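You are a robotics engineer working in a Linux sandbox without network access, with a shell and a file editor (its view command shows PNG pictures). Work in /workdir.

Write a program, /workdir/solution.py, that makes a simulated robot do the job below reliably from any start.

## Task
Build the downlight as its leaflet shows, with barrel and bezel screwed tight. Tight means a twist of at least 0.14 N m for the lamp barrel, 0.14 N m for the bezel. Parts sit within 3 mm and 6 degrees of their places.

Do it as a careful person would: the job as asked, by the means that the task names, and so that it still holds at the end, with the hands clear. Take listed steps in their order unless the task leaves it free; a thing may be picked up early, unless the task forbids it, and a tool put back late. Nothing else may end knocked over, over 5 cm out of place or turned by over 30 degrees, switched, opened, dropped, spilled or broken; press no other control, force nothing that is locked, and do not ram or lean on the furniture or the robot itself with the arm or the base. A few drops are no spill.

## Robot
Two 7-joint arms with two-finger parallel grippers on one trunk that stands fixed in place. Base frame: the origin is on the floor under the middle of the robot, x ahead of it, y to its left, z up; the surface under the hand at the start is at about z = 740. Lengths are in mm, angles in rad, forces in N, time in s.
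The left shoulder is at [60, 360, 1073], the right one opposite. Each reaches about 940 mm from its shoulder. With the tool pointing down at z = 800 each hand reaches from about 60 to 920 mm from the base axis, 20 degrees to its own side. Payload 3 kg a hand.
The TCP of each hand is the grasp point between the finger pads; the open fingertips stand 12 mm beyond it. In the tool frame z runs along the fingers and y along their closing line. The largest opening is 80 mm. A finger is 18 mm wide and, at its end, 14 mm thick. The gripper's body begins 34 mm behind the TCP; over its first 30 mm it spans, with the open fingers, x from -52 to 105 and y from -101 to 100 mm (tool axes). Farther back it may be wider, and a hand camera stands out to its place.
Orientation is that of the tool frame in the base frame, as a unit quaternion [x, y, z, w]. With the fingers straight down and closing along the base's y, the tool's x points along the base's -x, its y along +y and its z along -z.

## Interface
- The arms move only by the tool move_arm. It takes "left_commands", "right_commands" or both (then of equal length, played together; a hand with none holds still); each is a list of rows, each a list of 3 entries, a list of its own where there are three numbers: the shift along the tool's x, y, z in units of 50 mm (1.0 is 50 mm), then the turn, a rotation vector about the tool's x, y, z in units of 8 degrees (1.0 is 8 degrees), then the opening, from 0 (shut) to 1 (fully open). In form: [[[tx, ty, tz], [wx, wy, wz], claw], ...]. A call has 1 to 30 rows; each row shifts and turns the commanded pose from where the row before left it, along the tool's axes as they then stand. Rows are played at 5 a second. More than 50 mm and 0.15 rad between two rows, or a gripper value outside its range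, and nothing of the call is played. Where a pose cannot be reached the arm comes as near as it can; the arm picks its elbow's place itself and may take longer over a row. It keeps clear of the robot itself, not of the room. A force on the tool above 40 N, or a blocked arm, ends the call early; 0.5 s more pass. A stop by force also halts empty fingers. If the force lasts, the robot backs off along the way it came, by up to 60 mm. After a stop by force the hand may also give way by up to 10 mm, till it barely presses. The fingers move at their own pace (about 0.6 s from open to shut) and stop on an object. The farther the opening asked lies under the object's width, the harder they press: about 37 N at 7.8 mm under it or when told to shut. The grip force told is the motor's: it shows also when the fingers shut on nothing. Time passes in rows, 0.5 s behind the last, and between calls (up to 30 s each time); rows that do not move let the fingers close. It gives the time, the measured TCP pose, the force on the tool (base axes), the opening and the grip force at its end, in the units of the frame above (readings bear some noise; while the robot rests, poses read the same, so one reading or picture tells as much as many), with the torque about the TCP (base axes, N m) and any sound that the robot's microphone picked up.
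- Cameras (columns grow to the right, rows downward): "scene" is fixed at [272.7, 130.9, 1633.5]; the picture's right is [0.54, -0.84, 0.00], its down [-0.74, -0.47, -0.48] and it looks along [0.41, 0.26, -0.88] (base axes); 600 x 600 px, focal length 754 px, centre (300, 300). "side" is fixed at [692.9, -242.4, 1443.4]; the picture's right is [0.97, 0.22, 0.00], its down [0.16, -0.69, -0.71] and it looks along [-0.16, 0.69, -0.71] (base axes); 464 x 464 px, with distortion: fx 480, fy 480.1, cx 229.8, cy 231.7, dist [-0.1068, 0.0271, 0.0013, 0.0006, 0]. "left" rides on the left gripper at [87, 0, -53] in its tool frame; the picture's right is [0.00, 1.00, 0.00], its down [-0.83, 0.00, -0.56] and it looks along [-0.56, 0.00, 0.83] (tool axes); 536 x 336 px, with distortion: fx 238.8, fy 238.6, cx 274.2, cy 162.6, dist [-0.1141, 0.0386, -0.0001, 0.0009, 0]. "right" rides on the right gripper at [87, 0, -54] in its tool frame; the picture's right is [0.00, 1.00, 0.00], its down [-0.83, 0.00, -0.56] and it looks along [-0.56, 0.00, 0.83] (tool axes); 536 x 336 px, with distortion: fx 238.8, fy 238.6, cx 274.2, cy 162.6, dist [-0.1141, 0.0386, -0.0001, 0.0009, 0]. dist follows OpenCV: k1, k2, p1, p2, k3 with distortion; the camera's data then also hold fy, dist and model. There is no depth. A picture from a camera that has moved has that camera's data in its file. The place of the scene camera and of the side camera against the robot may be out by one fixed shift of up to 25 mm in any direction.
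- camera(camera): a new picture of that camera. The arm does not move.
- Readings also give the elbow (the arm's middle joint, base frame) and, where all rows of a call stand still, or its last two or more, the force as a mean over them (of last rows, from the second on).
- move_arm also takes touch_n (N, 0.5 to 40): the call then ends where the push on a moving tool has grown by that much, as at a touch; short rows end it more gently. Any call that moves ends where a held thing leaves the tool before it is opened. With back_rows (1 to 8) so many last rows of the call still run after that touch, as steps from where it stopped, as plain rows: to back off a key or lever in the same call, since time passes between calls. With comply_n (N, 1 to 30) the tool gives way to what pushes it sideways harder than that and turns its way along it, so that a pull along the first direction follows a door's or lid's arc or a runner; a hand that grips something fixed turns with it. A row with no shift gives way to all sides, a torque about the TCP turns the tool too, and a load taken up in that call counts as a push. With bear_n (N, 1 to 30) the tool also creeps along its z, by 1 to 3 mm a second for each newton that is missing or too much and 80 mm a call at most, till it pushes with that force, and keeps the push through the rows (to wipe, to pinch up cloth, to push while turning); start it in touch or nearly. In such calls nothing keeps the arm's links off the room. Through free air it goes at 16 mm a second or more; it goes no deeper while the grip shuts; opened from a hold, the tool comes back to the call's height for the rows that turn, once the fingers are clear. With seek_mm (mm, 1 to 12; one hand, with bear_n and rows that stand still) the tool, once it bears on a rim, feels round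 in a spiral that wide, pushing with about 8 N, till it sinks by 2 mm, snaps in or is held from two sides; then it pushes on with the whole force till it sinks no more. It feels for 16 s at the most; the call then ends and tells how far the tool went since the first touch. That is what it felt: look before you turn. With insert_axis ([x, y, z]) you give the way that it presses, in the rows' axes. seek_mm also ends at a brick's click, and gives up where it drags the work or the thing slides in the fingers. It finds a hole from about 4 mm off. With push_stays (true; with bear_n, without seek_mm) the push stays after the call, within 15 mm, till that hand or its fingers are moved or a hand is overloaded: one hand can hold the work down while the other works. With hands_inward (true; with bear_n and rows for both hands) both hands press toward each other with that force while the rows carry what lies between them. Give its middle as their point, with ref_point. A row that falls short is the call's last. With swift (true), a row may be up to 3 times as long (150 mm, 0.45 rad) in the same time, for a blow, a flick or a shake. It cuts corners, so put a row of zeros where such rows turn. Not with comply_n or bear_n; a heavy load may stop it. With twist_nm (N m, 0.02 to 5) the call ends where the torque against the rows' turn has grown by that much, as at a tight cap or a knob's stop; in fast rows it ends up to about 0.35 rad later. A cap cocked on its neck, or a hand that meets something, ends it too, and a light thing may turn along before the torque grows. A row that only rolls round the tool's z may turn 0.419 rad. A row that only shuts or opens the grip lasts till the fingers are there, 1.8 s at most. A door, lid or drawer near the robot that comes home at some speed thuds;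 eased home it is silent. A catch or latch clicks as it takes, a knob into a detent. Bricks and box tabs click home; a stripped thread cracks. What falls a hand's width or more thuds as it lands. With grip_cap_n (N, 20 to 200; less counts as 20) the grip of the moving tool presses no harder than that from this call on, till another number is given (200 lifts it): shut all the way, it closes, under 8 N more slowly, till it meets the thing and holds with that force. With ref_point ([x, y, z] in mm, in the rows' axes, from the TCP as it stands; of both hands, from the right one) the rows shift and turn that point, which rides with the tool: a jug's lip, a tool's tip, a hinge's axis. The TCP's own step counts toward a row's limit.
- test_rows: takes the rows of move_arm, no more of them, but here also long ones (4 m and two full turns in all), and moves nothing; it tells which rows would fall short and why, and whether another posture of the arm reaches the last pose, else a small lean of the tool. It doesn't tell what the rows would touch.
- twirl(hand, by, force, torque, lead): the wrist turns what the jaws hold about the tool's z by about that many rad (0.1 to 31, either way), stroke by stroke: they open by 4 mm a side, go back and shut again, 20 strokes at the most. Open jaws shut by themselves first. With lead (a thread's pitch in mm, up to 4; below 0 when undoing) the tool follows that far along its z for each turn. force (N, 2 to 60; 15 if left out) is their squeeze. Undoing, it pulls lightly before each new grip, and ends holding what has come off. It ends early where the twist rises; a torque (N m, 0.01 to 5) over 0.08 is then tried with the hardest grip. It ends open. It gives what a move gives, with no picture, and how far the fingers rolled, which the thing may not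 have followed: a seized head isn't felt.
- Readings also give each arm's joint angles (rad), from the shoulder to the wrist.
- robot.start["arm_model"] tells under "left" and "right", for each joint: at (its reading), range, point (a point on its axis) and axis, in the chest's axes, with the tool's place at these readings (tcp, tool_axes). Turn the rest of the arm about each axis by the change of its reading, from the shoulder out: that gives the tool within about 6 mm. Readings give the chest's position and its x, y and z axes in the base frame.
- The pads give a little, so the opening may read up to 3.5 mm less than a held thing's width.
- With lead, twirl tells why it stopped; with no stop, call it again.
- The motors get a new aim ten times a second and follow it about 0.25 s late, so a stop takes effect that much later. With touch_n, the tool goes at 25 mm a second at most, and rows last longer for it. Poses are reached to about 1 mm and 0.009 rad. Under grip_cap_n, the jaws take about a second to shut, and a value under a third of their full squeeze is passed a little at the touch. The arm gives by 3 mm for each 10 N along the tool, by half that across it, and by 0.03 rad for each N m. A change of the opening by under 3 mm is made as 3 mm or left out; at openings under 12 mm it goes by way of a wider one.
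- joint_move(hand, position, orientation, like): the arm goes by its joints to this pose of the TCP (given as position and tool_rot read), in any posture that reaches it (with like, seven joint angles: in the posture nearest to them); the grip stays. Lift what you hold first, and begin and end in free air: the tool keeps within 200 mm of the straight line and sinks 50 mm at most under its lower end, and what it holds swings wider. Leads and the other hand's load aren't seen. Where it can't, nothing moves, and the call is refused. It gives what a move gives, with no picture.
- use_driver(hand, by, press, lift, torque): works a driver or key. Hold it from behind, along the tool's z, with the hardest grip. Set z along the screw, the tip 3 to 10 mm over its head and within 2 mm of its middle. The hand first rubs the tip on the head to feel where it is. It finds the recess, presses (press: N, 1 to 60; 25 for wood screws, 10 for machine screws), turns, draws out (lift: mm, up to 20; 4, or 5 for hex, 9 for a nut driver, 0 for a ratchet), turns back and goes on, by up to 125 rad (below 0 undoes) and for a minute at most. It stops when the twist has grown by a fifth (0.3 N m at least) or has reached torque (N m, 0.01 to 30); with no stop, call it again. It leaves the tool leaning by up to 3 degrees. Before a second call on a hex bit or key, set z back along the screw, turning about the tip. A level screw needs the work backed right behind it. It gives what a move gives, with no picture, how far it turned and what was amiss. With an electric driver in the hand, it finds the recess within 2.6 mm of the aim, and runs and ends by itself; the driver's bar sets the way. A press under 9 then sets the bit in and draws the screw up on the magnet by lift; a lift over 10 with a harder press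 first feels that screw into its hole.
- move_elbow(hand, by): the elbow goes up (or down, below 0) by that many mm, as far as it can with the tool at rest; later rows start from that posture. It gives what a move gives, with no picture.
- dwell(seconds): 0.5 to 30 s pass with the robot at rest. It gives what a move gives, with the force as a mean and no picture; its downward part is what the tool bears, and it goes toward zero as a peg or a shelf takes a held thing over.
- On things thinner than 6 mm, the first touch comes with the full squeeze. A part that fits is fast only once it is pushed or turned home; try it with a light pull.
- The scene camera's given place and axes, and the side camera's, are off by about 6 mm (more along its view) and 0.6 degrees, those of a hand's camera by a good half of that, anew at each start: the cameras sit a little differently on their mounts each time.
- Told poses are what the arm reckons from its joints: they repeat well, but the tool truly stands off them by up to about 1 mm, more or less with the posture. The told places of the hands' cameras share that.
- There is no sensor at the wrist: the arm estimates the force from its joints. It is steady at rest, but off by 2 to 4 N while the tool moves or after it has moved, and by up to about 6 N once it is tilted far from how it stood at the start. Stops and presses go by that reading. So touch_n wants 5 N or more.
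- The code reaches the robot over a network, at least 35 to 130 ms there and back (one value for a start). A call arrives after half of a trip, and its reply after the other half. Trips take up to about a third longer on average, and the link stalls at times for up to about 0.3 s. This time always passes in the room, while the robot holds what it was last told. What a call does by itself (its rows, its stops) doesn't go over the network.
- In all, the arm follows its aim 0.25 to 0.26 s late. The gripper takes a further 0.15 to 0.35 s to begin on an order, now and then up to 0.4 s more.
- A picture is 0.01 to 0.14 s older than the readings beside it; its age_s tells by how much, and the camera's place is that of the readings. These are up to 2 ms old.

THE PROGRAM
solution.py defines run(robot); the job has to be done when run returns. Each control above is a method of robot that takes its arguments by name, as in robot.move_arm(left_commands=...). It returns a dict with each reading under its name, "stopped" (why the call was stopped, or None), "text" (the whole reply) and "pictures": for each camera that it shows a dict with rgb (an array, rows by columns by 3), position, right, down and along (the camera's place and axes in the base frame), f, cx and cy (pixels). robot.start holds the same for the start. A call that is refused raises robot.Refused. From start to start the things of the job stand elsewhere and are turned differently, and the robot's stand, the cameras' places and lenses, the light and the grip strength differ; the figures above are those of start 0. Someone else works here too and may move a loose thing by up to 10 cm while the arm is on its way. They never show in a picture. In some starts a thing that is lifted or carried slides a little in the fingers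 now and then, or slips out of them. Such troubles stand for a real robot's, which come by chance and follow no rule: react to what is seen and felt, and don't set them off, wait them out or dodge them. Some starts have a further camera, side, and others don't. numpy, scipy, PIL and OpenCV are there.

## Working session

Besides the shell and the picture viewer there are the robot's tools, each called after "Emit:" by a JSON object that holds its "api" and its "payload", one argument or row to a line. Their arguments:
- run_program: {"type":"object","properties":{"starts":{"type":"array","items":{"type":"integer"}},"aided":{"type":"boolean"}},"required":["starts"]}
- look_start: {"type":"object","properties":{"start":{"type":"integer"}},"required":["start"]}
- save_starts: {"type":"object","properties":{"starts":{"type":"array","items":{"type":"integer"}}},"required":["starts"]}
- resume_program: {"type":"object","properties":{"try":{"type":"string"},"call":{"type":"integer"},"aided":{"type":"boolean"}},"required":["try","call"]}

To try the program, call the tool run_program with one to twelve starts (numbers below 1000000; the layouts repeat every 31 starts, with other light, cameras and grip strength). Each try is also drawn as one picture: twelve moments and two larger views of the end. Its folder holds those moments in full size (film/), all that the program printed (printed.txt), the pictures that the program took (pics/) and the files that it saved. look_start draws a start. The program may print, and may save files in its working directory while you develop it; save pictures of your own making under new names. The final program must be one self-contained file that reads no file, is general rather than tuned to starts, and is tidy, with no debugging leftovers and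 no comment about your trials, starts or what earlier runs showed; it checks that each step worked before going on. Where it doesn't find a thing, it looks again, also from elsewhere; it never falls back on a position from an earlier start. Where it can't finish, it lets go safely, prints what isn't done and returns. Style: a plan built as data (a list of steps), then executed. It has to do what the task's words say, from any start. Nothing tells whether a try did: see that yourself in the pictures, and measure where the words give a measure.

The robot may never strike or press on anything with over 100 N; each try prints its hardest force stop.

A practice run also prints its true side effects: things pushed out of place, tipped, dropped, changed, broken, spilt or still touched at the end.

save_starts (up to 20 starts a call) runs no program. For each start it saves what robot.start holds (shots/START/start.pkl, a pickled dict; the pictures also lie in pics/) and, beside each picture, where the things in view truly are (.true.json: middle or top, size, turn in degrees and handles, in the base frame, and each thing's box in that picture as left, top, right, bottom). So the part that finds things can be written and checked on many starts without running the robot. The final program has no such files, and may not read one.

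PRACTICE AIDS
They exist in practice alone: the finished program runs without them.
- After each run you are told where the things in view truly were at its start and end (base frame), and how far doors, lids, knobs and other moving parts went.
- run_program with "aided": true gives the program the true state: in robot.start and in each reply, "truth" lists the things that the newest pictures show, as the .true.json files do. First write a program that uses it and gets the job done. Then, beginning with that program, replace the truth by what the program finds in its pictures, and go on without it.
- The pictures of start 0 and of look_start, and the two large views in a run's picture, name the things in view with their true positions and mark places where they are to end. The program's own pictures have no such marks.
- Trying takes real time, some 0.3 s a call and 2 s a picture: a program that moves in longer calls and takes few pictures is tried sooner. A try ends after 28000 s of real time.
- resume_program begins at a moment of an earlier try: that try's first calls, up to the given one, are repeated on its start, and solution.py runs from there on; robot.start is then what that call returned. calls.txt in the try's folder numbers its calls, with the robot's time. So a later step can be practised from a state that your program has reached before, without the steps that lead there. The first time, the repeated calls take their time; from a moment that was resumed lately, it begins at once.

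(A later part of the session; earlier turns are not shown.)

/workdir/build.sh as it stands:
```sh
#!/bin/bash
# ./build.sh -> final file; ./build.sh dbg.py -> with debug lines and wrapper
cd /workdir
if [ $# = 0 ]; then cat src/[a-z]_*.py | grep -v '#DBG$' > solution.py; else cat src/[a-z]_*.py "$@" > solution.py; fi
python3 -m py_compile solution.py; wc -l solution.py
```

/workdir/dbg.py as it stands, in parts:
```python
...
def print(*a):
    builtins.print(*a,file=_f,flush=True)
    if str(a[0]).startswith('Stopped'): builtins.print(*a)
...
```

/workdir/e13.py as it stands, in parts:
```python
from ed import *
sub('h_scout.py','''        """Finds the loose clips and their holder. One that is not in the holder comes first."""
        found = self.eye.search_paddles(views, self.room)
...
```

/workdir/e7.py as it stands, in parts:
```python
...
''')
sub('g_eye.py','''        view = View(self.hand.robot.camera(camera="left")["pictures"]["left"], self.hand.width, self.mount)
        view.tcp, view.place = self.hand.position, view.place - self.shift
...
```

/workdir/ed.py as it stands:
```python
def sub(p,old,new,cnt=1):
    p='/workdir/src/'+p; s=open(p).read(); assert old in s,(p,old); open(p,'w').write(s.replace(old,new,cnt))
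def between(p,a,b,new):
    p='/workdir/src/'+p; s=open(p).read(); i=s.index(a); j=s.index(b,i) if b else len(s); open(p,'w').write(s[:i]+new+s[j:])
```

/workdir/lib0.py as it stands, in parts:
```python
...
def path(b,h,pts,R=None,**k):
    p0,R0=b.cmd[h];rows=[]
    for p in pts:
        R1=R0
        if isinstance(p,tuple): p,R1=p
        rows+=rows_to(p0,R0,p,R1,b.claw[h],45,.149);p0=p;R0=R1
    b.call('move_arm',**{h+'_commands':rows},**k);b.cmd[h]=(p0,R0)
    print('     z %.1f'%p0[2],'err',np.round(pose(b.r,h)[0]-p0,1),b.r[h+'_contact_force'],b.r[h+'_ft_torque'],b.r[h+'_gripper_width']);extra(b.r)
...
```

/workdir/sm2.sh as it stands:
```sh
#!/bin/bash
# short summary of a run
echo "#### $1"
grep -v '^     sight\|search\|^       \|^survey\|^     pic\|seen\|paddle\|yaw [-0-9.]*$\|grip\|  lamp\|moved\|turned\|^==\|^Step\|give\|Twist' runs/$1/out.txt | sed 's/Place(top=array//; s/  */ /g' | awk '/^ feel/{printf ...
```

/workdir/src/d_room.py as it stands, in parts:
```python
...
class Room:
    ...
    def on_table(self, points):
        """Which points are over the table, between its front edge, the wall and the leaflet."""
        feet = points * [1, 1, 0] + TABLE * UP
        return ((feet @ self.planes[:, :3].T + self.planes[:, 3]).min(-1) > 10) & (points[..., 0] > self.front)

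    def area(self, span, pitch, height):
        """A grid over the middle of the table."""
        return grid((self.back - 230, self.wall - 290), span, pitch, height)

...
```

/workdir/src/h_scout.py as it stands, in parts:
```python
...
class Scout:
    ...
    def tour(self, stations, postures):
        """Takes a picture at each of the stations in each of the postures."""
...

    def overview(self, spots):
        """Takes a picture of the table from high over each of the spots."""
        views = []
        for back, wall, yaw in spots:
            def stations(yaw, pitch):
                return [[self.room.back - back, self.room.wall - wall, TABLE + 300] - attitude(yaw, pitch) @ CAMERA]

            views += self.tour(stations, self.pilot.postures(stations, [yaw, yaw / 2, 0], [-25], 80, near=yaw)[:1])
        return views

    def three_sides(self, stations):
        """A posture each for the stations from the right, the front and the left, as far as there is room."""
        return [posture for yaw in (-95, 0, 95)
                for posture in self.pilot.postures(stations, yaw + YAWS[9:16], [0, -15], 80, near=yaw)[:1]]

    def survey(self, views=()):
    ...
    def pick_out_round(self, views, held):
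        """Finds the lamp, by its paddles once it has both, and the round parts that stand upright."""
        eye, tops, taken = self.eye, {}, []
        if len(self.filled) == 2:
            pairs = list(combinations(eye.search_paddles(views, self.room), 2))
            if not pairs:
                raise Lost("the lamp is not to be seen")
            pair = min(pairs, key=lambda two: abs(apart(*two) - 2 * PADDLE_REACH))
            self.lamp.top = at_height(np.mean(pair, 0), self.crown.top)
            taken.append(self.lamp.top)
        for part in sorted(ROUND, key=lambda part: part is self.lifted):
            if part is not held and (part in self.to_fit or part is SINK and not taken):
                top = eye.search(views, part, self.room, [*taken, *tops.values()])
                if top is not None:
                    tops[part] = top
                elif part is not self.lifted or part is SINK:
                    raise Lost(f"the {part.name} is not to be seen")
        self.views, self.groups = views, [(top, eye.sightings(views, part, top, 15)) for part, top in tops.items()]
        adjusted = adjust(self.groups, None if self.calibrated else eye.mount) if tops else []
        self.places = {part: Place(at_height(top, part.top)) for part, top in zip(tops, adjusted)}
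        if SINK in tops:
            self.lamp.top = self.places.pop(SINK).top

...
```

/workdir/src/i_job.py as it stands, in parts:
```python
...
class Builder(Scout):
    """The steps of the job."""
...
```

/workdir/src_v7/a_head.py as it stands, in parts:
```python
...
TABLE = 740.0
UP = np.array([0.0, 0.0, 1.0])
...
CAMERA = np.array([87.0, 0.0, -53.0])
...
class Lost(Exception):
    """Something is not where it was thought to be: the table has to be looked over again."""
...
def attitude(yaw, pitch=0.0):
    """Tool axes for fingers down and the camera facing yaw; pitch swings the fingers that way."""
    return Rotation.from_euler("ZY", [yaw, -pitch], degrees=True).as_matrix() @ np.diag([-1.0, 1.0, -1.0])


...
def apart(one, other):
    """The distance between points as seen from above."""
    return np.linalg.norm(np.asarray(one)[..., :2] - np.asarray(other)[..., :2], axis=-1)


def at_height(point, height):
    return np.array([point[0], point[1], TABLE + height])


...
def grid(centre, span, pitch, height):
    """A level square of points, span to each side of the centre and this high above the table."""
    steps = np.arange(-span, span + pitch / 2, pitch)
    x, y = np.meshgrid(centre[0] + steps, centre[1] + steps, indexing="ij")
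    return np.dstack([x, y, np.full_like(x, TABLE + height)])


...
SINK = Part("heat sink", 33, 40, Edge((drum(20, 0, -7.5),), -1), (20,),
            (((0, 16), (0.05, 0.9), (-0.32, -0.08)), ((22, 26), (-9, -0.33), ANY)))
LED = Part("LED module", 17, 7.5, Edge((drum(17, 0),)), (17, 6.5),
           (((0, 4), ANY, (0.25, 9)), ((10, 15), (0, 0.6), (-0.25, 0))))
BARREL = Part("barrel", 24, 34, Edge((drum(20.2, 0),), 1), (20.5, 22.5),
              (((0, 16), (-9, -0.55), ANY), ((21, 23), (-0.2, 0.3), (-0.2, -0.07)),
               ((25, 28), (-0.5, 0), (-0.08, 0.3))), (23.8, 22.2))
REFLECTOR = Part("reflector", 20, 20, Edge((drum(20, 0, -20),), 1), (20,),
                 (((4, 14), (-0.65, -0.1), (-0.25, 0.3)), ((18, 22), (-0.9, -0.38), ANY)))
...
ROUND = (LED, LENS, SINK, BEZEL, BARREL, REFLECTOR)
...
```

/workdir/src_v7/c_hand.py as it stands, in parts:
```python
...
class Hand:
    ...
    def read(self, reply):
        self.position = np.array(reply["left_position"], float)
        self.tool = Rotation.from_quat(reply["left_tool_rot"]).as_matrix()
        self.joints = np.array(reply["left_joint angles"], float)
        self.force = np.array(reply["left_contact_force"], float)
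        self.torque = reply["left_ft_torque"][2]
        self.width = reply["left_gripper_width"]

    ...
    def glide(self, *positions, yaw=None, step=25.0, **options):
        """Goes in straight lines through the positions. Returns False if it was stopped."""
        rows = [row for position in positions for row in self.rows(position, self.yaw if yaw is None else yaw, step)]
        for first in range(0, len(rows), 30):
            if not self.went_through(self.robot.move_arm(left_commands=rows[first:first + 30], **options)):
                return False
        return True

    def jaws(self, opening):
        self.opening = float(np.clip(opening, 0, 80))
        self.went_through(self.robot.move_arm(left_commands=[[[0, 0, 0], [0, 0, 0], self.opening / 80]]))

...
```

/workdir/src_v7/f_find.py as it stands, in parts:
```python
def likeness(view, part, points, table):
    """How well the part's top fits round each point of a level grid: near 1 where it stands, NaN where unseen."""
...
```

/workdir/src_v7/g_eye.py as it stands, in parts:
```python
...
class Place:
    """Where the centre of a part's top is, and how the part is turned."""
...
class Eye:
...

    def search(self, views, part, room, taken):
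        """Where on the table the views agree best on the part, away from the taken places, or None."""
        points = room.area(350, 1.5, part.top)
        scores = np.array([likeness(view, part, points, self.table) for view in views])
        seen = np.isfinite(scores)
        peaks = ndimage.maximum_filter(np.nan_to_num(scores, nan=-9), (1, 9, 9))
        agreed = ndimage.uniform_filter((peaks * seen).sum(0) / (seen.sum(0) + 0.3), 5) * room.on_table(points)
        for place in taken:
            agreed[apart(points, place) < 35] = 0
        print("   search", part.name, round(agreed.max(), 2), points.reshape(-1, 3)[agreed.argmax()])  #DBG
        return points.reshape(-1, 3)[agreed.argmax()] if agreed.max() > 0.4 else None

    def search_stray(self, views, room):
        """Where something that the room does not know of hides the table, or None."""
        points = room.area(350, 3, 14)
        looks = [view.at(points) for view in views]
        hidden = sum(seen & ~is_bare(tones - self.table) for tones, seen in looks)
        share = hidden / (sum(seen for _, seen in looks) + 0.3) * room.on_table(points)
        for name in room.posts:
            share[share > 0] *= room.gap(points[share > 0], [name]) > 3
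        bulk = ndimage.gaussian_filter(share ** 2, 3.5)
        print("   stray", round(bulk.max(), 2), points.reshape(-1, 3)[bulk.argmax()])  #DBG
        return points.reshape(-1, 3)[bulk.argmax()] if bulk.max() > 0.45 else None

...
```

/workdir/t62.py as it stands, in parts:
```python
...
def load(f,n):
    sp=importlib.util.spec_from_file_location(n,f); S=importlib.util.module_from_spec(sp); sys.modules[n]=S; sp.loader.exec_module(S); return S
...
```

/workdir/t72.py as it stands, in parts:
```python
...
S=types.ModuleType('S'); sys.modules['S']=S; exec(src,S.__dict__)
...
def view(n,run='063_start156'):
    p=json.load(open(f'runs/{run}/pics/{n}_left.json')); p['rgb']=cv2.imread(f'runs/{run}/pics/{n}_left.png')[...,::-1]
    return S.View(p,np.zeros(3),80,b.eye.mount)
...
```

```bash
cd /workdir && cat runs/0[45]*/out.txt | grep '^   search' | awk '{n=$2; s=($2=="heat"||$2=="LED")?$4:$3; print n,s}' | python3 -c "
import sys,collections,numpy as np
d=collections.defaultdict(list)
for l in sys.stdin:
    a,b=l.split(); d[a].append(float(b))
for k,v in d.items(): print(k,len(v),np.percentile(v,[0,2,10,50,100]).round(2))
"
python3 - <<'EOF'
from ed import *
between('g_eye.py','    def search(self, views','    def search_stray','''    def agreement(self, views, part, points):
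        """How well the views agree on the part's top being at each point of a grid."""
        scores = np.array([likeness(view, part, points, self.table) for view in views])
        peaks, seen = ndimage.maximum_filter(np.nan_to_num(scores, nan=-9), (1, 9, 9)), np.isfinite(scores)
        return ndimage.uniform_filter((peaks * seen).sum(0) / (seen.sum(0) + 0.3), 5)

    def search(self, views, parts, room, taken, before):
        """Where the tops of those parts are that the views show on the table, away from the taken places.

        The part that fits best gets its place first. The place where a part was before counts a little more."""
        points, scores, tops = room.area(350, 1.5, 0), {}, {}
        for part in parts:
            scores[part] = self.agreement(views, part, points + part.top * UP) * room.on_table(points)
            if part in before:
                scores[part][apart(points, before[part].top) < 10] += 0.12
        while scores:
            for score, place in product(scores.values(), [*taken, *tops.values()]):
                score[apart(points, place) < 35] = 0
            part = max(scores, key=lambda part: scores[part].max())
            score = scores.pop(part)
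            print("   search", part.name, round(score.max(), 2), points.reshape(-1, 3)[score.argmax()])  #DBG
            if score.max() > 0.4:
                tops[part] = at_height(points.reshape(-1, 3)[score.argmax()], part.top)
        return tops

''')
between('h_scout.py','        for part in sorted(ROUND, key','        self.views, self.groups = views, [(top','''        loose = [part for part in ROUND if part is not held and (part in self.to_fit or part is SINK and not taken)]
        tops = eye.search(views, loose, self.room, taken, self.places)
        for part in loose:
            if part not in tops and (part is not self.lifted or part is SINK):
                raise Lost(f"the {part.name} is not to be seen")
''')
sub('h_scout.py','eye, tops, taken = self.eye, {}, []','eye, taken = self.eye, []')
between('h_scout.py','    def overview(self, spots):','    def three_sides','''    def overview(self, spots):
        """Takes a picture of the table from high over each of the spots, or from as near to it as the arm reaches."""
        def stations(yaw, pitch):
            return [[room.back - back - short, room.wall - wall, TABLE + 300] - attitude(yaw, pitch) @ CAMERA]

        room, views = self.room, []
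        for back, wall, yaw in spots:
            for short in (0, 30, 60, 90):
                postures = self.pilot.postures(stations, [yaw, yaw / 2, 0], [-25], 80, near=yaw)
                if len(postures):
                    views += self.tour(stations, postures[:1])
                    break
        return views

''')
EOF
sed -n '/def pick_out_round/,/def pick_out_clips/p' src/h_scout.py; cat >> t72.py <<'EOF'
EOF
python3 - <<'EOF'
import sys; sys.argv=['x']; sys.path.insert(0,'/workdir')
from t72 import *
views=[view(n) for n in ('264','269')]
print(b.eye.search(views,[S.LENS,S.BEZEL,S.BARREL,S.REFLECTOR],room,[np.array([671,291,0])],{}).values())
print(b.eye.search(views,[S.LENS,S.BEZEL,S.BARREL,S.REFLECTOR],room,[np.array([671,291,0])],{S.BEZEL:S.Place(np.array([782,256,761]))}).values())
EOF
```

```text
LED 84 [0.71 0.78 0.84 0.86 0.88]
lens 95 [0.7  0.71 0.71 0.82 0.89]
heat 72 [0.66 0.69 0.74 0.82 0.9 ]
bezel 96 [0.45 0.59 0.79 0.83 0.88]
barrel 93 [0.   0.   0.12 0.73 0.82]
reflector 93 [0.15 0.28 0.5  0.73 0.79]
    def pick_out_round(self, views, held):
        """Finds the lamp, by its paddles once it has both, and the round parts that stand upright."""
        eye, taken = self.eye, []
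        if len(self.filled) == 2:
            pairs = list(combinations(eye.search_paddles(views, self.room), 2))
            if not pairs:
                raise Lost("the lamp is not to be seen")
            pair = min(pairs, key=lambda two: abs(apart(*two) - 2 * PADDLE_REACH))
            self.lamp.top = at_height(np.mean(pair, 0), self.crown.top)
            taken.append(self.lamp.top)
        loose = [part for part in ROUND if part is not held and (part in self.to_fit or part is SINK and not taken)]
        tops = eye.search(views, loose, self.room, taken, self.places)
        for part in loose:
            if part not in tops and (part is not self.lifted or part is SINK):
                raise Lost(f"the {part.name} is not to be seen")
        self.views, self.groups = views, [(top, eye.sightings(views, part, top, 15)) for part, top in tops.items()]
        adjusted = adjust(self.groups, None if self.calibrated else eye.mount) if tops else []
        self.places = {part: Place(at_height(top, part.top)) for part, top in zip(tops, adjusted)}
        if SINK in tops:
            self.lamp.top = self.places.pop(SINK).top

    def pick_out_clips(self, views, held):
   search barrel 0.71 [616.5 518.5 740. ]
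   search reflector 0.65 [517.5 328.  740. ]
   search lens 0.6 [769.5 344.5 740. ]
   search bezel 0.31 [774.  263.5 740. ]
dict_values([array([616.5, 518.5, 774. ]), array([517.5, 328. , 760. ]), array([769.5, 344.5, 752. ])])
   search barrel 0.71 [616.5 518.5 740. ]
   search reflector 0.65 [517.5 328.  740. ]
   search lens 0.6 [769.5 344.5 740. ]
   search bezel 0.42 [775.5 263.5 740. ]
dict_values([array([616.5, 518.5, 774. ]), array([517.5, 328. , 760. ]), array([769.5, 344.5, 752. ]), array([775.5, 263.5, 761. ])])
```

```bash
cd /workdir && python3 - <<'EOF'
import json,glob
fs=sorted(glob.glob('/workdir/runs/063_start155/pics/*_left.json'))
for f in fs[14:48]:
    print(f[-13:-10],[round(x) for x in json.load(open(f))['position']],end='; ')
EOF
```

```text
048 [666, 385, 878]; 054 [665, 385, 839]; 083 [400, 390, 934]; 085 [361, 412, 909]; 090 [650, 401, 919]; 092 [648, 402, 858]; 104 [416, 333, 934]; 106 [393, 294, 908]; 172 [400, 389, 934]; 174 [361, 412, 909]; 180 [616, 369, 1040]; 184 [617, 140, 1040]; 188 [427, 140, 1040]; 192 [427, 369, 1041]; 195 [470, 473, 879]; 198 [403, 411, 879]; 201 [469, 350, 879]; 236 [463, 236, 876]; 239 [395, 174, 875]; 242 [463, 112, 875]; 245 [447, 84, 906]; 247 [448, 84, 845]; 257 [414, 331, 934]; 259 [392, 292, 909]; 284 [399, 388, 933]; 286 [360, 411, 909]; 290 [648, 494, 919]; 292 [647, 494, 858]; 303 [414, 332, 934]; 305 [393, 292, 909]; 349 [400, 387, 934]; 351 [360, 410, 909]; 354 [408, 324, 920]; 356 [408, 325, 860]; 
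```

```bash
cd /workdir && python3 - <<'EOF'
from PIL import Image
ns=['106','172','174','198','259','286']
W=Image.new('RGB',(536*3,336*2))
for i,n in enumerate(ns): W.paste(Image.open(f'runs/063_start155/pics/{n}_left.png'),(536*(i%3),336*(i//3)))
W.save('pics/v.png')
EOF
sed -n 92,152p runs/063_start155/calls.txt | awk '{printf "%.1f ",$2-p; p=$2}'
```

```text
113.6 0.8 0.8 0.8 0.7 0.8 0.8 0.7 0.8 0.8 0.7 0.8 0.8 0.8 0.7 0.8 0.8 0.8 0.7 0.8 0.8 0.7 0.8 0.8 0.7 0.8 0.8 0.7 0.8 0.8 0.8 0.7 0.8 0.8 0.7 0.8 0.8 0.8 0.7 0.8 0.8 0.7 0.8 0.8 0.8 0.7 0.8 0.8 0.7 0.8 0.8 0.7 1.2 1.2 1.5 1.7 0.0 1.0 0.1 1.2 1.6 
```

View /workdir/pics/v.png

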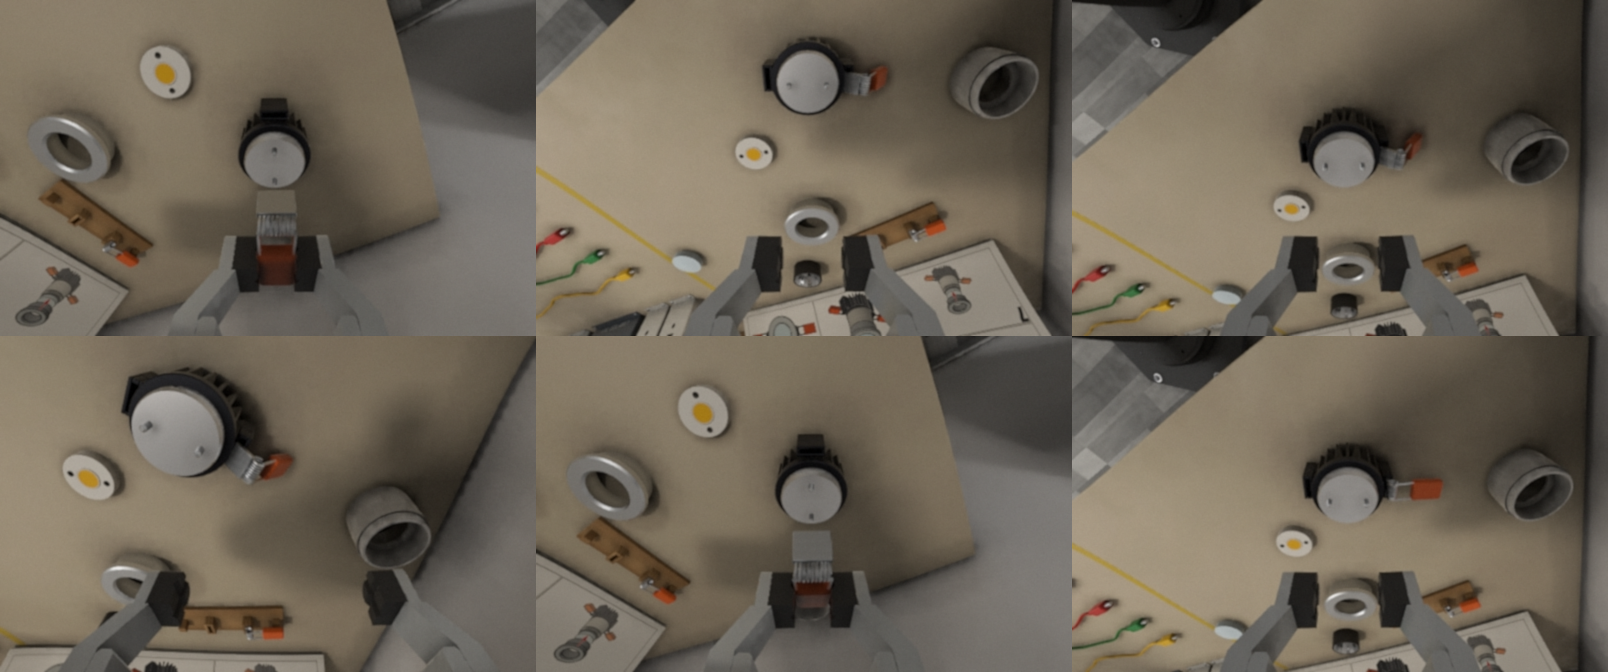

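```bash
cd /workdir && ls exp*.py; cat > exp_drop2.py <<'EOF'


_lift = Builder.lift
_dropped = set()


def _droplift(self, hold):
    _lift(self, hold)
    if hold.part in (BARREL, REFLECTOR, LED) and hold.part not in _dropped and hold.view:
        _dropped.add(hold.part)
        self.hand.glide(self.hand.aim - 25 * UP)
        self.hand.hold = None
        self.hand.jaws(80)
        print("DROPPED", hold.part.name)
        raise Lost("dropped")


Builder.lift = _droplift
EOF
./build.sh exp_drop2.py dbg.py
```

```text
exp_check.py
exp_drop.py
exp_dump.py
exp_ends.py
exp_flip.py
exp_over.py
exp_push.py
exp_res.py
exp_rev.py
exp_side.py
exp_stuck.py
exp_wall.py
1790 solution.py
```

Emit:
{"api": "run_program", "payload": {
  "starts": [156,130,153,152],
  "aided": true
}}

```text
start 156: the program ran to its end; ended at 1039 s after 936 calls; force stops 0; side effects: none; picture: runs/064_start156/film.png
truly, at the start (base frame, mm): heat sink middle [562.0, 192.0, 763.0], turned -54.0 degrees; led module middle [585.0, 308.0, 744.0], turned -151.0 degrees; spring clip middle [750.0, 498.0, 754.0], turned -63.0 degrees; spring clip middle [715.0, 567.0, 754.0], turned 117.0 degrees; reflector middle [519.0, 330.0, 750.0], turned 87.0 degrees; frosted lens middle [775.0, 351.0, 746.0], turned -76.0 degrees; lamp barrel middle [634.0, 445.0, 757.0], turned -132.0 degrees; bezel middle [782.0, 256.0, 750.0], turned -163.0 degrees; blue plug middle [538.0, 78.0, 746.0], turned 90.0 degrees; red plug middle [590.0, 78.0, 746.0], turned 90.0 degrees; green plug middle [642.0, 78.0, 746.0], turned 90.0 degrees; yellow plug middle [694.0, 78.0, 746.0], turned 90.0 degrees
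truly, at the end (base frame, mm): heat sink middle [685.0, 271.0, 763.0], turned 57.0 degrees; led module middle [685.0, 271.0, 784.0], turned 56.0 degrees; spring clip middle [659.0, 233.0, 762.0], turned -123.0 degrees; spring clip middle [710.0, 310.0, 762.0], turned 57.0 degrees; reflector middle [684.0, 272.0, 800.0], turned -60.0 degrees; frosted lens middle [685.0, 271.0, 813.0], turned 151.0 degrees; lamp barrel middle [685.0, 271.0, 789.0], turned 14.0 degrees; bezel middle [685.0, 271.0, 811.0], turned 55.0 degrees; yellow plug middle [694.0, 78.0, 746.0], turned 90.0 degrees; green plug middle [642.0, 78.0, 746.0], turned 90.0 degrees; red plug middle [590.0, 78.0, 746.0], turned 90.0 degrees; clip holder middle [732.0, 532.0, 748.0], turned -63.0 degrees; blue plug middle [538.0, 78.0, 746.0], turned 90.0 degrees; downlight leaflet middle [1006.0, 375.0, 873.0], turned -83.0 degrees; brown mailer left inner wall middle [643.0, -477.0, 741.0], turned to 0.0 degrees (shut 90.0, open 0.0); brown mailer left front ear middle [556.0, -566.0, 741.0], turned to -0.0 degrees (shut 90.0, open 0.0)
truly, parts that move: brown mailer left inner wall turns from 90 (shut) to 0 (open) degrees: 0 at the start, 0 to 0 on the way, 0 at the end; brown mailer left wall top turns from 90 (shut) to 0 (open) degrees: 0 at the start, 0 to 0 on the way, 0 at the end; brown mailer left front ear turns from 90 (shut) to 0 (open) degrees: -0 at the start, -0 to -0 on the way, -0 at the end

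start 130: the program ran to its end; ended at 889 s after 809 calls; force stops 0; side effects: none; picture: runs/064_start130/film.png
truly, at the start (base frame, mm): heat sink middle [659.0, 207.0, 763.0], turned 32.0 degrees; led module middle [583.0, 387.0, 744.0], turned -53.0 degrees; spring clip middle [807.0, 320.0, 754.0], turned -120.0 degrees; spring clip middle [845.0, 386.0, 754.0], turned 60.0 degrees; reflector middle [642.0, 67.0, 750.0], turned 177.0 degrees; frosted lens middle [835.0, 81.0, 746.0], turned -151.0 degrees; lamp barrel middle [707.0, 332.0, 757.0], turned -127.0 degrees; bezel middle [788.0, 164.0, 750.0], turned 170.0 degrees; blue plug middle [588.0, -22.0, 746.0], turned 90.0 degrees; red plug middle [640.0, -22.0, 746.0], turned 90.0 degrees; green plug middle [692.0, -22.0, 746.0], turned 90.0 degrees
truly, at the end (base frame, mm): heat sink middle [670.0, 188.0, 763.0], turned -161.0 degrees; led module middle [670.0, 188.0, 784.0], turned -161.0 degrees; spring clip middle [626.0, 173.0, 762.0], turned -161.0 degrees; spring clip middle [714.0, 204.0, 762.0], turned 19.0 degrees; reflector middle [669.0, 188.0, 800.0], turned 80.0 degrees; frosted lens middle [670.0, 189.0, 813.0], turned 111.0 degrees; lamp barrel middle [670.0, 188.0, 789.0], turned 41.0 degrees; bezel middle [670.0, 188.0, 811.0], turned 72.0 degrees; clip holder middle [826.0, 353.0, 748.0], turned -120.0 degrees; green plug middle [692.0, -22.0, 746.0], turned 90.0 degrees; red plug middle [640.0, -22.0, 746.0], turned 90.0 degrees; yellow plug middle [744.0, -22.0, 746.0], turned 90.0 degrees; blue plug middle [588.0, -22.0, 746.0], turned 90.0 degrees; downlight leaflet middle [1021.0, 229.0, 873.0], turned -91.0 degrees

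start 153: the program ran to its end; ended at 1165 s after 1029 calls; force stops 0; side effects: none; picture: runs/064_start153/film.png
truly, at the start (base frame, mm): heat sink middle [699.0, 375.0, 763.0], turned -85.0 degrees; led module middle [751.0, 139.0, 744.0], turned 98.0 degrees; spring clip middle [785.0, 346.0, 754.0], turned -87.0 degrees; spring clip middle [782.0, 423.0, 754.0], turned 93.0 degrees; reflector middle [588.0, 343.0, 750.0], turned -137.0 degrees; frosted lens middle [764.0, 236.0, 746.0], turned -83.0 degrees; lamp barrel middle [557.0, 237.0, 757.0], turned 118.0 degrees; bezel middle [648.0, 474.0, 750.0], turned 122.0 degrees; blue plug middle [538.0, -22.0, 746.0], turned 90.0 degrees; red plug middle [590.0, -22.0, 746.0], turned 90.0 degrees; green plug middle [642.0, -22.0, 746.0], turned 90.0 degrees
truly, at the end (base frame, mm): heat sink middle [687.0, 337.0, 763.0], turned 82.0 degrees; led module middle [687.0, 337.0, 784.0], turned -99.0 degrees; spring clip middle [692.0, 383.0, 762.0], turned 82.0 degrees; spring clip middle [680.0, 291.0, 762.0], turned -98.0 degrees; reflector middle [686.0, 337.0, 800.0], turned 129.0 degrees; frosted lens middle [686.0, 336.0, 813.0], turned -176.0 degrees; lamp barrel middle [687.0, 337.0, 789.0], turned 2.0 degrees; bezel middle [687.0, 337.0, 811.0], turned 29.0 degrees; clip holder middle [783.0, 384.0, 748.0], turned -88.0 degrees; downlight leaflet middle [981.0, 243.0, 873.0], turned -97.0 degrees; yellow plug middle [694.0, -22.0, 746.0], turned 90.0 degrees; green plug middle [642.0, -22.0, 746.0], turned 90.0 degrees; red plug middle [590.0, -22.0, 746.0], turned 90.0 degrees; blue plug middle [538.0, -22.0, 746.0], turned 90.0 degrees

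start 152: the program ran to its end; ended at 2116 s after 1721 calls; force stops 0; side effects: none; picture: runs/064_start152/film.png
truly, at the start (base frame, mm): heat sink middle [613.0, 220.0, 763.0], turned 21.0 degrees; led module middle [810.0, 357.0, 744.0], turned -138.0 degrees; spring clip middle [685.0, 297.0, 754.0], turned -84.0 degrees; spring clip middle [677.0, 373.0, 754.0], turned 96.0 degrees; reflector middle [535.0, 98.0, 750.0], turned 124.0 degrees; frosted lens middle [532.0, 321.0, 746.0], turned -52.0 degrees; lamp barrel middle [601.0, 422.0, 757.0], turned 37.0 degrees; bezel middle [720.0, 181.0, 750.0], turned 135.0 degrees; green plug middle [642.0, -22.0, 746.0], turned 90.0 degrees; yellow plug middle [694.0, -22.0, 746.0], turned 90.0 degrees; red plug middle [590.0, -22.0, 746.0], turned 90.0 degrees; blue plug middle [538.0, -22.0, 746.0], turned 90.0 degrees; clip holder middle [681.0, 335.0, 748.0], turned -84.0 degrees
truly, at the end (base frame, mm): heat sink middle [606.0, 218.0, 763.0], turned 89.0 degrees; led module middle [775.0, 363.0, 744.0], turned 38.0 degrees; spring clip middle [606.0, 171.0, 762.0], turned -91.0 degrees; spring clip middle [606.0, 264.0, 762.0], turned 89.0 degrees; reflector middle [535.0, 98.0, 750.0], turned 124.0 degrees; frosted lens middle [532.0, 321.0, 746.0], turned -52.0 degrees; lamp barrel middle [601.0, 422.0, 757.0], turned 37.0 degrees; bezel middle [720.0, 181.0, 750.0], turned 135.0 degrees; clip holder middle [681.0, 335.0, 748.0], turned -84.0 degrees; downlight leaflet middle [1008.0, 302.0, 873.0], turned -101.0 degrees; yellow plug middle [694.0, -22.0, 746.0], turned 90.0 degrees; green plug middle [642.0, -22.0, 746.0], turned 90.0 degrees
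Stopped: the LED module does not turn the right way up. Not done: set the LED module on its pins; set the barrel on; screw the barrel tight; put the reflector in; lay the lens on; set the bezel on; screw the bezel tight.
```

```bash
cd /workdir && for s in 156 130 153; do ./sm2.sh 064_start$s | grep -v '^room\|^site\|^$\| lies\|travel gap\|upright' | cut -c1-150 | sed 's/lie=Lie(height=//' | grep 'mount\|examined\|Looking\|###' | cut -c1-110; done; ./sm2.sh 064_start152 | grep -v '^room\|^site\|^$\| lies\|travel gap' | cut -c1-150 | sed 's/lie=Lie(height=//' | head -34
```

```text
#### 064_start156
mount heat sink [-0.91 -2.57 1.46 -0.64 0.44 -0.59] [ 0.53 -0.67 -0.36] 6 [0.15 0.31 0.46 0.16 0.21 0.15]
 Looking again: the heat sink slips out of the fingers.
 Looking again: dropped.
examined LED module ([584.92, 305.48, 747.5 ]), yaw=0.0, 20, tilt=0, roll=0))
take barrel [ 0. 0. -0.5]  Looking again: the barrel is not where it was.
 Looking again: dropped.
examined barrel ([636.39, 375.87, 774. ]), yaw=0.0, 20, tilt=0, roll=0))
 Looking again: dropped.
examined reflector ([522.79, 320.45, 760. ]), yaw=0.0, 20, tilt=0, roll=0))
 Looking again: the bezel slips out of the fingers.
examined bezel ([789.24, 256.98, 761. ]), yaw=0.0, 20, tilt=0, roll=0))
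#### 064_start130
mount heat sink [ 3.69 1.12 1.94 0.01 -0.08 -0.25] [-0.52 0.92 -0.15] 6 [0.31 0.64 0.15 0.55 0.58 1.68]
 Looking again: dropped.
examined LED module ([583.3 , 386.68, 747.5 ]), yaw=0.0, 20, tilt=0, roll=0))
 Looking again: dropped.
examined barrel ([706.23, 332.24, 774. ]), yaw=0.0, 20, tilt=0, roll=0))
 Looking again: dropped.
examined reflector ([643.1, 66.9, 760. ]), yaw=0.0, 20, tilt=0, roll=0))
#### 064_start153
mount heat sink [ 2.79 -0.27 4.3 -0.44 -0.05 0.03] [-0.36 0.47 -0.25] 6 [0.18 0.37 0.13 0.38 0.23 0.06]
 Looking again: dropped.
examined LED module ([751.02, 140.12, 747.5 ]), yaw=0.0, 20, tilt=0, roll=0))
 Looking again: the barrel slips out of the fingers.
examined barrel ([559.61, 237.87, 774. ]), yaw=0.0, 20, tilt=0, roll=0))
 Looking again: dropped.
examined barrel ([519.71, 298.54, 774. ]), yaw=20.36698295658166, 0, tilt=0, roll=180))
examined barrel ([584.5 , 226.95, 774. ]), yaw=0.0, 20, tilt=0, roll=0))
take reflector [15. 10. -0.5]  Looking again: the reflector is not where it was.
take reflector [15. 10. -0.5]  Looking again: the reflector is not where it was.
take reflector [15. 10. -0.5]  Looking again: the reflector is not where it was.
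 Looking again: dropped.
examined reflector ([587.92, 344.02, 760. ]), yaw=0.0, 20, tilt=0, roll=0))
#### 064_start152
mount heat sink [-0.34 1.13 -3.7 0.04 0.15 0.95] [-0.63 0.87 0.01] 6 [0.09 0.14 0.31 0.09 0.25 0.33]
take heat sink [ 0. 0. -0.5] 
take first clip [-84. 0. -0.5] put {0.0,0.0:9.4}{-0.9,0.0:9.2}{0.9,0.0:0.4}
take second clip [-83. 10. -0.5] put {0.0,0.0:9.8}{-0.9,0.0:9.7}{0.9,0.0:-0.4}
take LED module [ 0. 0. -0.5] DROPPED LED module
 Looking again: dropped.
 upright? 3 3 [-0.09 -0.02 2.96] []
examined LED module ([810.92, 359.33, 747.5 ]), yaw=2.4243487797210794, 0, tilt=0, roll=180))
seize LED module 0 [ 0. 0. -0.5] 32.9 13.5
lay down [775.64 358. 740. ] [-90. 0. -0.5]
 upright? 0 3 [0. 0. 0.] []
examined LED module ([778.09, 360.16, 747.5 ]), yaw=-24.740951892881398, 0, tilt=0, roll=180))
seize LED module 0 [ 0. 0. -0.5] 32.9 13.5
lay down [775.64 358. 740. ] [-90. 0. -0.5]
 upright? 3 3 [1.02 3.66 2.7 ] []
examined LED module ([776.98, 363.2 , 747.5 ]), yaw=9.819627449318741, 0, tilt=0, roll=180))
seize LED module 0 [ 0. 0. -0.5] 32.9 13.5
lay down [775.64 358. 740. ] [-90. 0. -0.5]
 Looking again: the LED module slips out of the fingers.
 STOP move_arm stopped in row 1 (left hand): the held thing left the tool; the commanded pose is now the measured one time_s: 538.0 left_position: [77
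 upright? 3 3 [-0.27 -0.38 3.4 ] []
examined LED module ([776.56, 390.32, 747.5 ]), yaw=10.541697725353096, 0, tilt=0, roll=180))
seize LED module 0 [ 0. 0. -0.5] 32.9 13.5
lay down [775.64 383. 740. ] [-120. 0. -0.5]
 upright? 0 3 [0. 0. 0.] []
examined LED module ([778.12, 391.68, 747.5 ]), yaw=-26.35546414471257, 0, tilt=0, roll=180))
seize LED module 0 [ 0. 0. -0.5] 32.9 13.5
lay down [775.64 383. 740. ] [-120. 0. -0.5]
 upright? 3 3 [3.25 3.5 2.75] []
examined LED module ([777.65, 388.36, 747.5 ]), yaw=15.420254387192273, 0, tilt=0, roll=180))
seize LED module 0 [ 0. 0. -0.5] 32.9 13.5
lay down [775.64 383. 740. ] [-120. 0. -0.5]
 upright? 0 3 [0. 0. 0.] []
```

```bash
cd /workdir && cat > t74.py <<'EOF'
import glob,re,pickle,collections,numpy as np
res=collections.defaultdict(list)
for f in sorted(glob.glob('runs/0[3-6]*/out.txt')):
    L=open(f).read().split('\n')
    if not any('upright?' in l for l in L): continue
    try: log=pickle.load(open(f.replace('out.txt','log.pkl'),'rb'))
    except Exception: continue
    pic=None
    for i,l in enumerate(L):
        if l.startswith('     pic'): pic=int(l.split()[1])
        m=re.match(r'\s+upright\? (\d) (\d) \[\s*(\S+)\s+(\S+)\s+(\S+?)\s*\] (.*)',l)
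        if m and L[i+1].startswith('examined'):
            name=L[i+1].split()[1]
            key={'LED':'led module','lens':'frosted lens','barrel':'lamp barrel'}.get(name,name)
            t=[t for p in log[pic-2:pic+1] for t in (p['truth'] or []) if t['name']==key]
            if t and int(m[1])>int(m[2])/2: res[name,'up' if t[-1]['tilt']<10 else 'side' if t[-1]['tilt']<150 else 'down'].append(float(m[5]))
            elif t: res[name,'unfound',round(t[-1]['tilt']/90)].append(0)
for k,v in sorted(res.items(),key=str): print(k,len(v),sorted(np.round(v,1).tolist()) if len(k)==2 else '')
EOF
python3 t74.py; grep -n -A8 '^take reflector' runs/064_start153/out.txt | grep 'take\|sight\|seen\|Look' | head -24 | cut -c1-140;  grep '^survey' runs/064_start153/out.txt | tail -5 | grep -o "'reflector': (array([^)]*)"
```

```text
('LED', 'unfound', 2) 11 
('LED', 'up') 16 [-0.0, 0.6, 0.9, 1.2, 1.3, 1.4, 2.4, 2.7, 2.7, 2.8, 2.8, 2.8, 3.0, 3.1, 3.3, 3.4]
('barrel', 'down') 11 [-0.4, -0.3, 0.0, 0.3, 0.3, 0.6, 0.6, 1.0, 1.1, 1.5, 2.0]
('barrel', 'unfound', 1) 22 
('barrel', 'up') 21 [-0.4, -0.3, 0.2, 0.2, 0.3, 0.4, 0.5, 0.6, 0.7, 0.7, 0.7, 0.7, 0.7, 0.8, 0.8, 0.8, 0.9, 1.0, 1.0, 1.4, 1.4]
('bezel', 'down') 3 [-7.8, -7.4, -6.7]
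('bezel', 'unfound', 0) 2 
('bezel', 'unfound', 2) 10 
('bezel', 'up') 8 [-0.9, -0.1, -0.1, -0.0, 0.2, 0.2, 0.3, 0.5]
('lens', 'down') 6 [-3.5, -3.3, -2.4, -2.1, -1.6, -1.6]
('lens', 'up') 7 [-0.5, -0.4, -0.2, -0.2, -0.2, -0.2, 0.0]
('reflector', 'unfound', 0) 1 
('reflector', 'unfound', 1) 21 
('reflector', 'unfound', 2) 11 
('reflector', 'up') 15 [-0.4, -0.2, 0.1, 0.3, 0.3, 0.4, 0.5, 0.6, 0.7, 0.7, 0.8, 0.9, 1.2, 1.4, 1.6]
664:take reflector [15.  10.  -0.5]
666-     sight reflector 0.58 (0.47, array([578.95, 343.36, 760.  ]))
667-   seen [-8.39  1.98  0.  ]
669-     sight reflector 0.36 (0.38, array([579.09, 343.43, 760.  ]))
670-  Looking again: the reflector is not where it was.
695:take reflector [15.  10.  -0.5]
697-     sight reflector 0.58 (0.44, array([579.23, 344.1 , 760.  ]))
698-   seen [-8.21  2.86  0.  ]
700-     sight reflector 0.35 (0.35, array([578.99, 343.21, 760.  ]))
701-  Looking again: the reflector is not where it was.
726:take reflector [15.  10.  -0.5]
728-     sight reflector 0.59 (0.88, array([588.02, 343.71, 760.  ]))
729-   seen [ 0.52 -0.04  0.  ]
731-     sight reflector 0.37 (0.39, array([586.49, 344.64, 760.  ]))
732-  Looking again: the reflector is not where it was.
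757:take reflector [15.  10.  -0.5]
759-     sight reflector 0.61 (0.88, array([587.9 , 343.45, 760.  ]))
760-   seen [ 0.18 -0.4   0.  ]
762-     sight reflector 0.35 (0.81, array([588.41, 343.64, 760.  ]))
763-   seen [0.54 0.05 0.  ]
800:take reflector [15.  10.  -0.5]
802-     sight reflector 0.6 (0.88, array([588.41, 344.22, 760.  ]))
803-   seen [0.53 0.06 0.  ]
805-     sight reflector 0.35 (0.85, array([588.57, 344.2 , 760.  ]))
'reflector': (array([587.57, 343.62, 760.  ])
'reflector': (array([587.91, 343.46, 760.  ])
'reflector': (array([587.5 , 343.61, 760.  ])
'reflector': (array([587.63, 343.79, 760.  ])
'reflector': (array([588.14, 344.2 , 760.  ])
```

```bash
cd /workdir && sed -n 26,82p src/f_find.py; grep -h -B1 '^examined lens' runs/0[3-6]*/out.txt | grep -v '^--' | awk '/upright/{printf "%s ", $0; next}{print $NF}' | sed 's/  */ /g' | cut -c1-80
```

```text
    return np.where((mean(seen.astype(np.float32), rims) > 0.9) & (slope < 1.2), score, np.nan)


def silhouette(view, corners):
    """Points along the outline of a convex solid, and which way is outward there in the picture."""
    pixels = view.project(corners)
    first = cv2.convexHull(pixels.astype(np.float32), returnPoints=False)[:, 0]
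    second = np.roll(first, -1)
    side = pixels[second] - pixels[first]
    length = np.linalg.norm(side, axis=1)
    along = np.arange(0.5, length.sum(), 1.5)
    k = np.searchsorted(length.cumsum(), along)
    back = (length.cumsum()[k] - along) / length[k]
    points = corners[second[k]] + back[:, None] * (corners[first[k]] - corners[second[k]])
    return points, side[k, ::-1] * [1, -1] / length[k, None]


def steepest(view, edge, pixels, outward, reach):
    """Where the picture changes most across an outline, and how much (0 where no edge is seen)."""
    steps = np.arange(-reach - 0.5, reach + 0.6, 0.25)
    line = pixels[:, None] + steps[:, None] * outward[:, None]
    colour = view.sample(view.rgb, line, cv2.INTER_CUBIC)
    change = 4 * ndimage.gaussian_filter1d(colour, 2, axis=1, order=1)[:, 2:-2]
    rise = edge.contrast * change.mean(-1) if edge.contrast else np.sqrt((change ** 2).mean(-1))
    peak = rise.argmax(1).clip(1, rise.shape[1] - 2)
    before, best, after = (rise[np.arange(len(peak)), peak + k] for k in (-1, 0, 1))
    offset = steps[peak + 2] + (0.125 * (before - after) / np.minimum(before - 2 * best + after, -1e-6)).clip(-1, 1)
    good = (best > 2.5) & (best >= np.maximum(before, after)) & (view.sample(view.clear, line).min(1) > 0.99)
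    return pixels + offset[:, None] * outward, best * good


def sight(view, edge, top, yaw=0.0):
    """Fits an outline from this first guess. Returns its top's centre, its yaw and the share of it that fits."""
    for reach in (3.0, 2.0, 1.5):
        outlines = [silhouette(view, top + turned(solid, yaw)) for solid in edge.solids]
        points, outward = map(np.concatenate, zip(*outlines))
        if edge.cover is not None:
            hull = cv2.convexHull(view.project(top + edge.cover).astype(np.float32))
            bare = [cv2.pointPolygonTest(hull, pixel, True) < -1 for pixel in view.project(points).tolist()]
            points, outward = points[bare], outward[bare]
        if len(points) < 12:
            return top, yaw, 0.0
        found, strength = steepest(view, edge, view.project(points), outward, reach)
        weight = np.sqrt(strength.clip(0, 15) / 15)

        def misses(change):
            moved = view.project(top + np.r_[change[:2], 0] + turned(points - top, change[2]))
            return np.r_[(((moved - found) * outward).sum(1) + change[3]) * weight, change / edge.slack]

        fit = least_squares(misses, np.zeros(4), loss="cauchy", f_scale=0.25)
        top, yaw = top + np.r_[fit.x[:2], 0], yaw + fit.x[2]
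    return top, yaw, np.mean((strength > 0) & (np.abs(fit.fun[:-4]) < 0.5))


def adjust(groups, mount=None):
    """Places things from where they were sighted, and the camera on its mount too if that is given.

 upright? 3 3 [-0.74 -0.16 -1.65] False roll=0))
 upright? 3 3 [ 0.21 0.5 -1.59] False roll=0))
 upright? 3 3 [ 0.07 0.12 -2.14] False roll=180))
 upright? 3 3 [-0.04 -0.15 -0.25] False roll=0))
 upright? 3 3 [ 0.25 0.62 -3.26] [0.027, 0.006] roll=180))
 upright? 3 3 [ 0.23 -0.13 -0.38] [0.003, 0.003] roll=0))
 upright? 3 3 [-0. 0.38 -0.24] [0.003, 0.003] roll=0))
 upright? 3 3 [ 0.16 1.16 -3.49] [0.033, 0.006] roll=180))
 upright? 3 3 [-0.1 0.55 -0.22] [0.004, 0.003] roll=0))
 upright? 3 3 [ 0.36 0.03 -2.35] [0.044, 0.003] roll=180))
 upright? 3 3 [-0.02 0.1 -0.52] [0.003, 0.003] roll=0))
 upright? 3 3 [-0.15 0.06 -0.16] [0.003, 0.003] roll=0))
 upright? 3 3 [-0.24 -0.28 0.01] [0.003, 0.003] roll=0))
```

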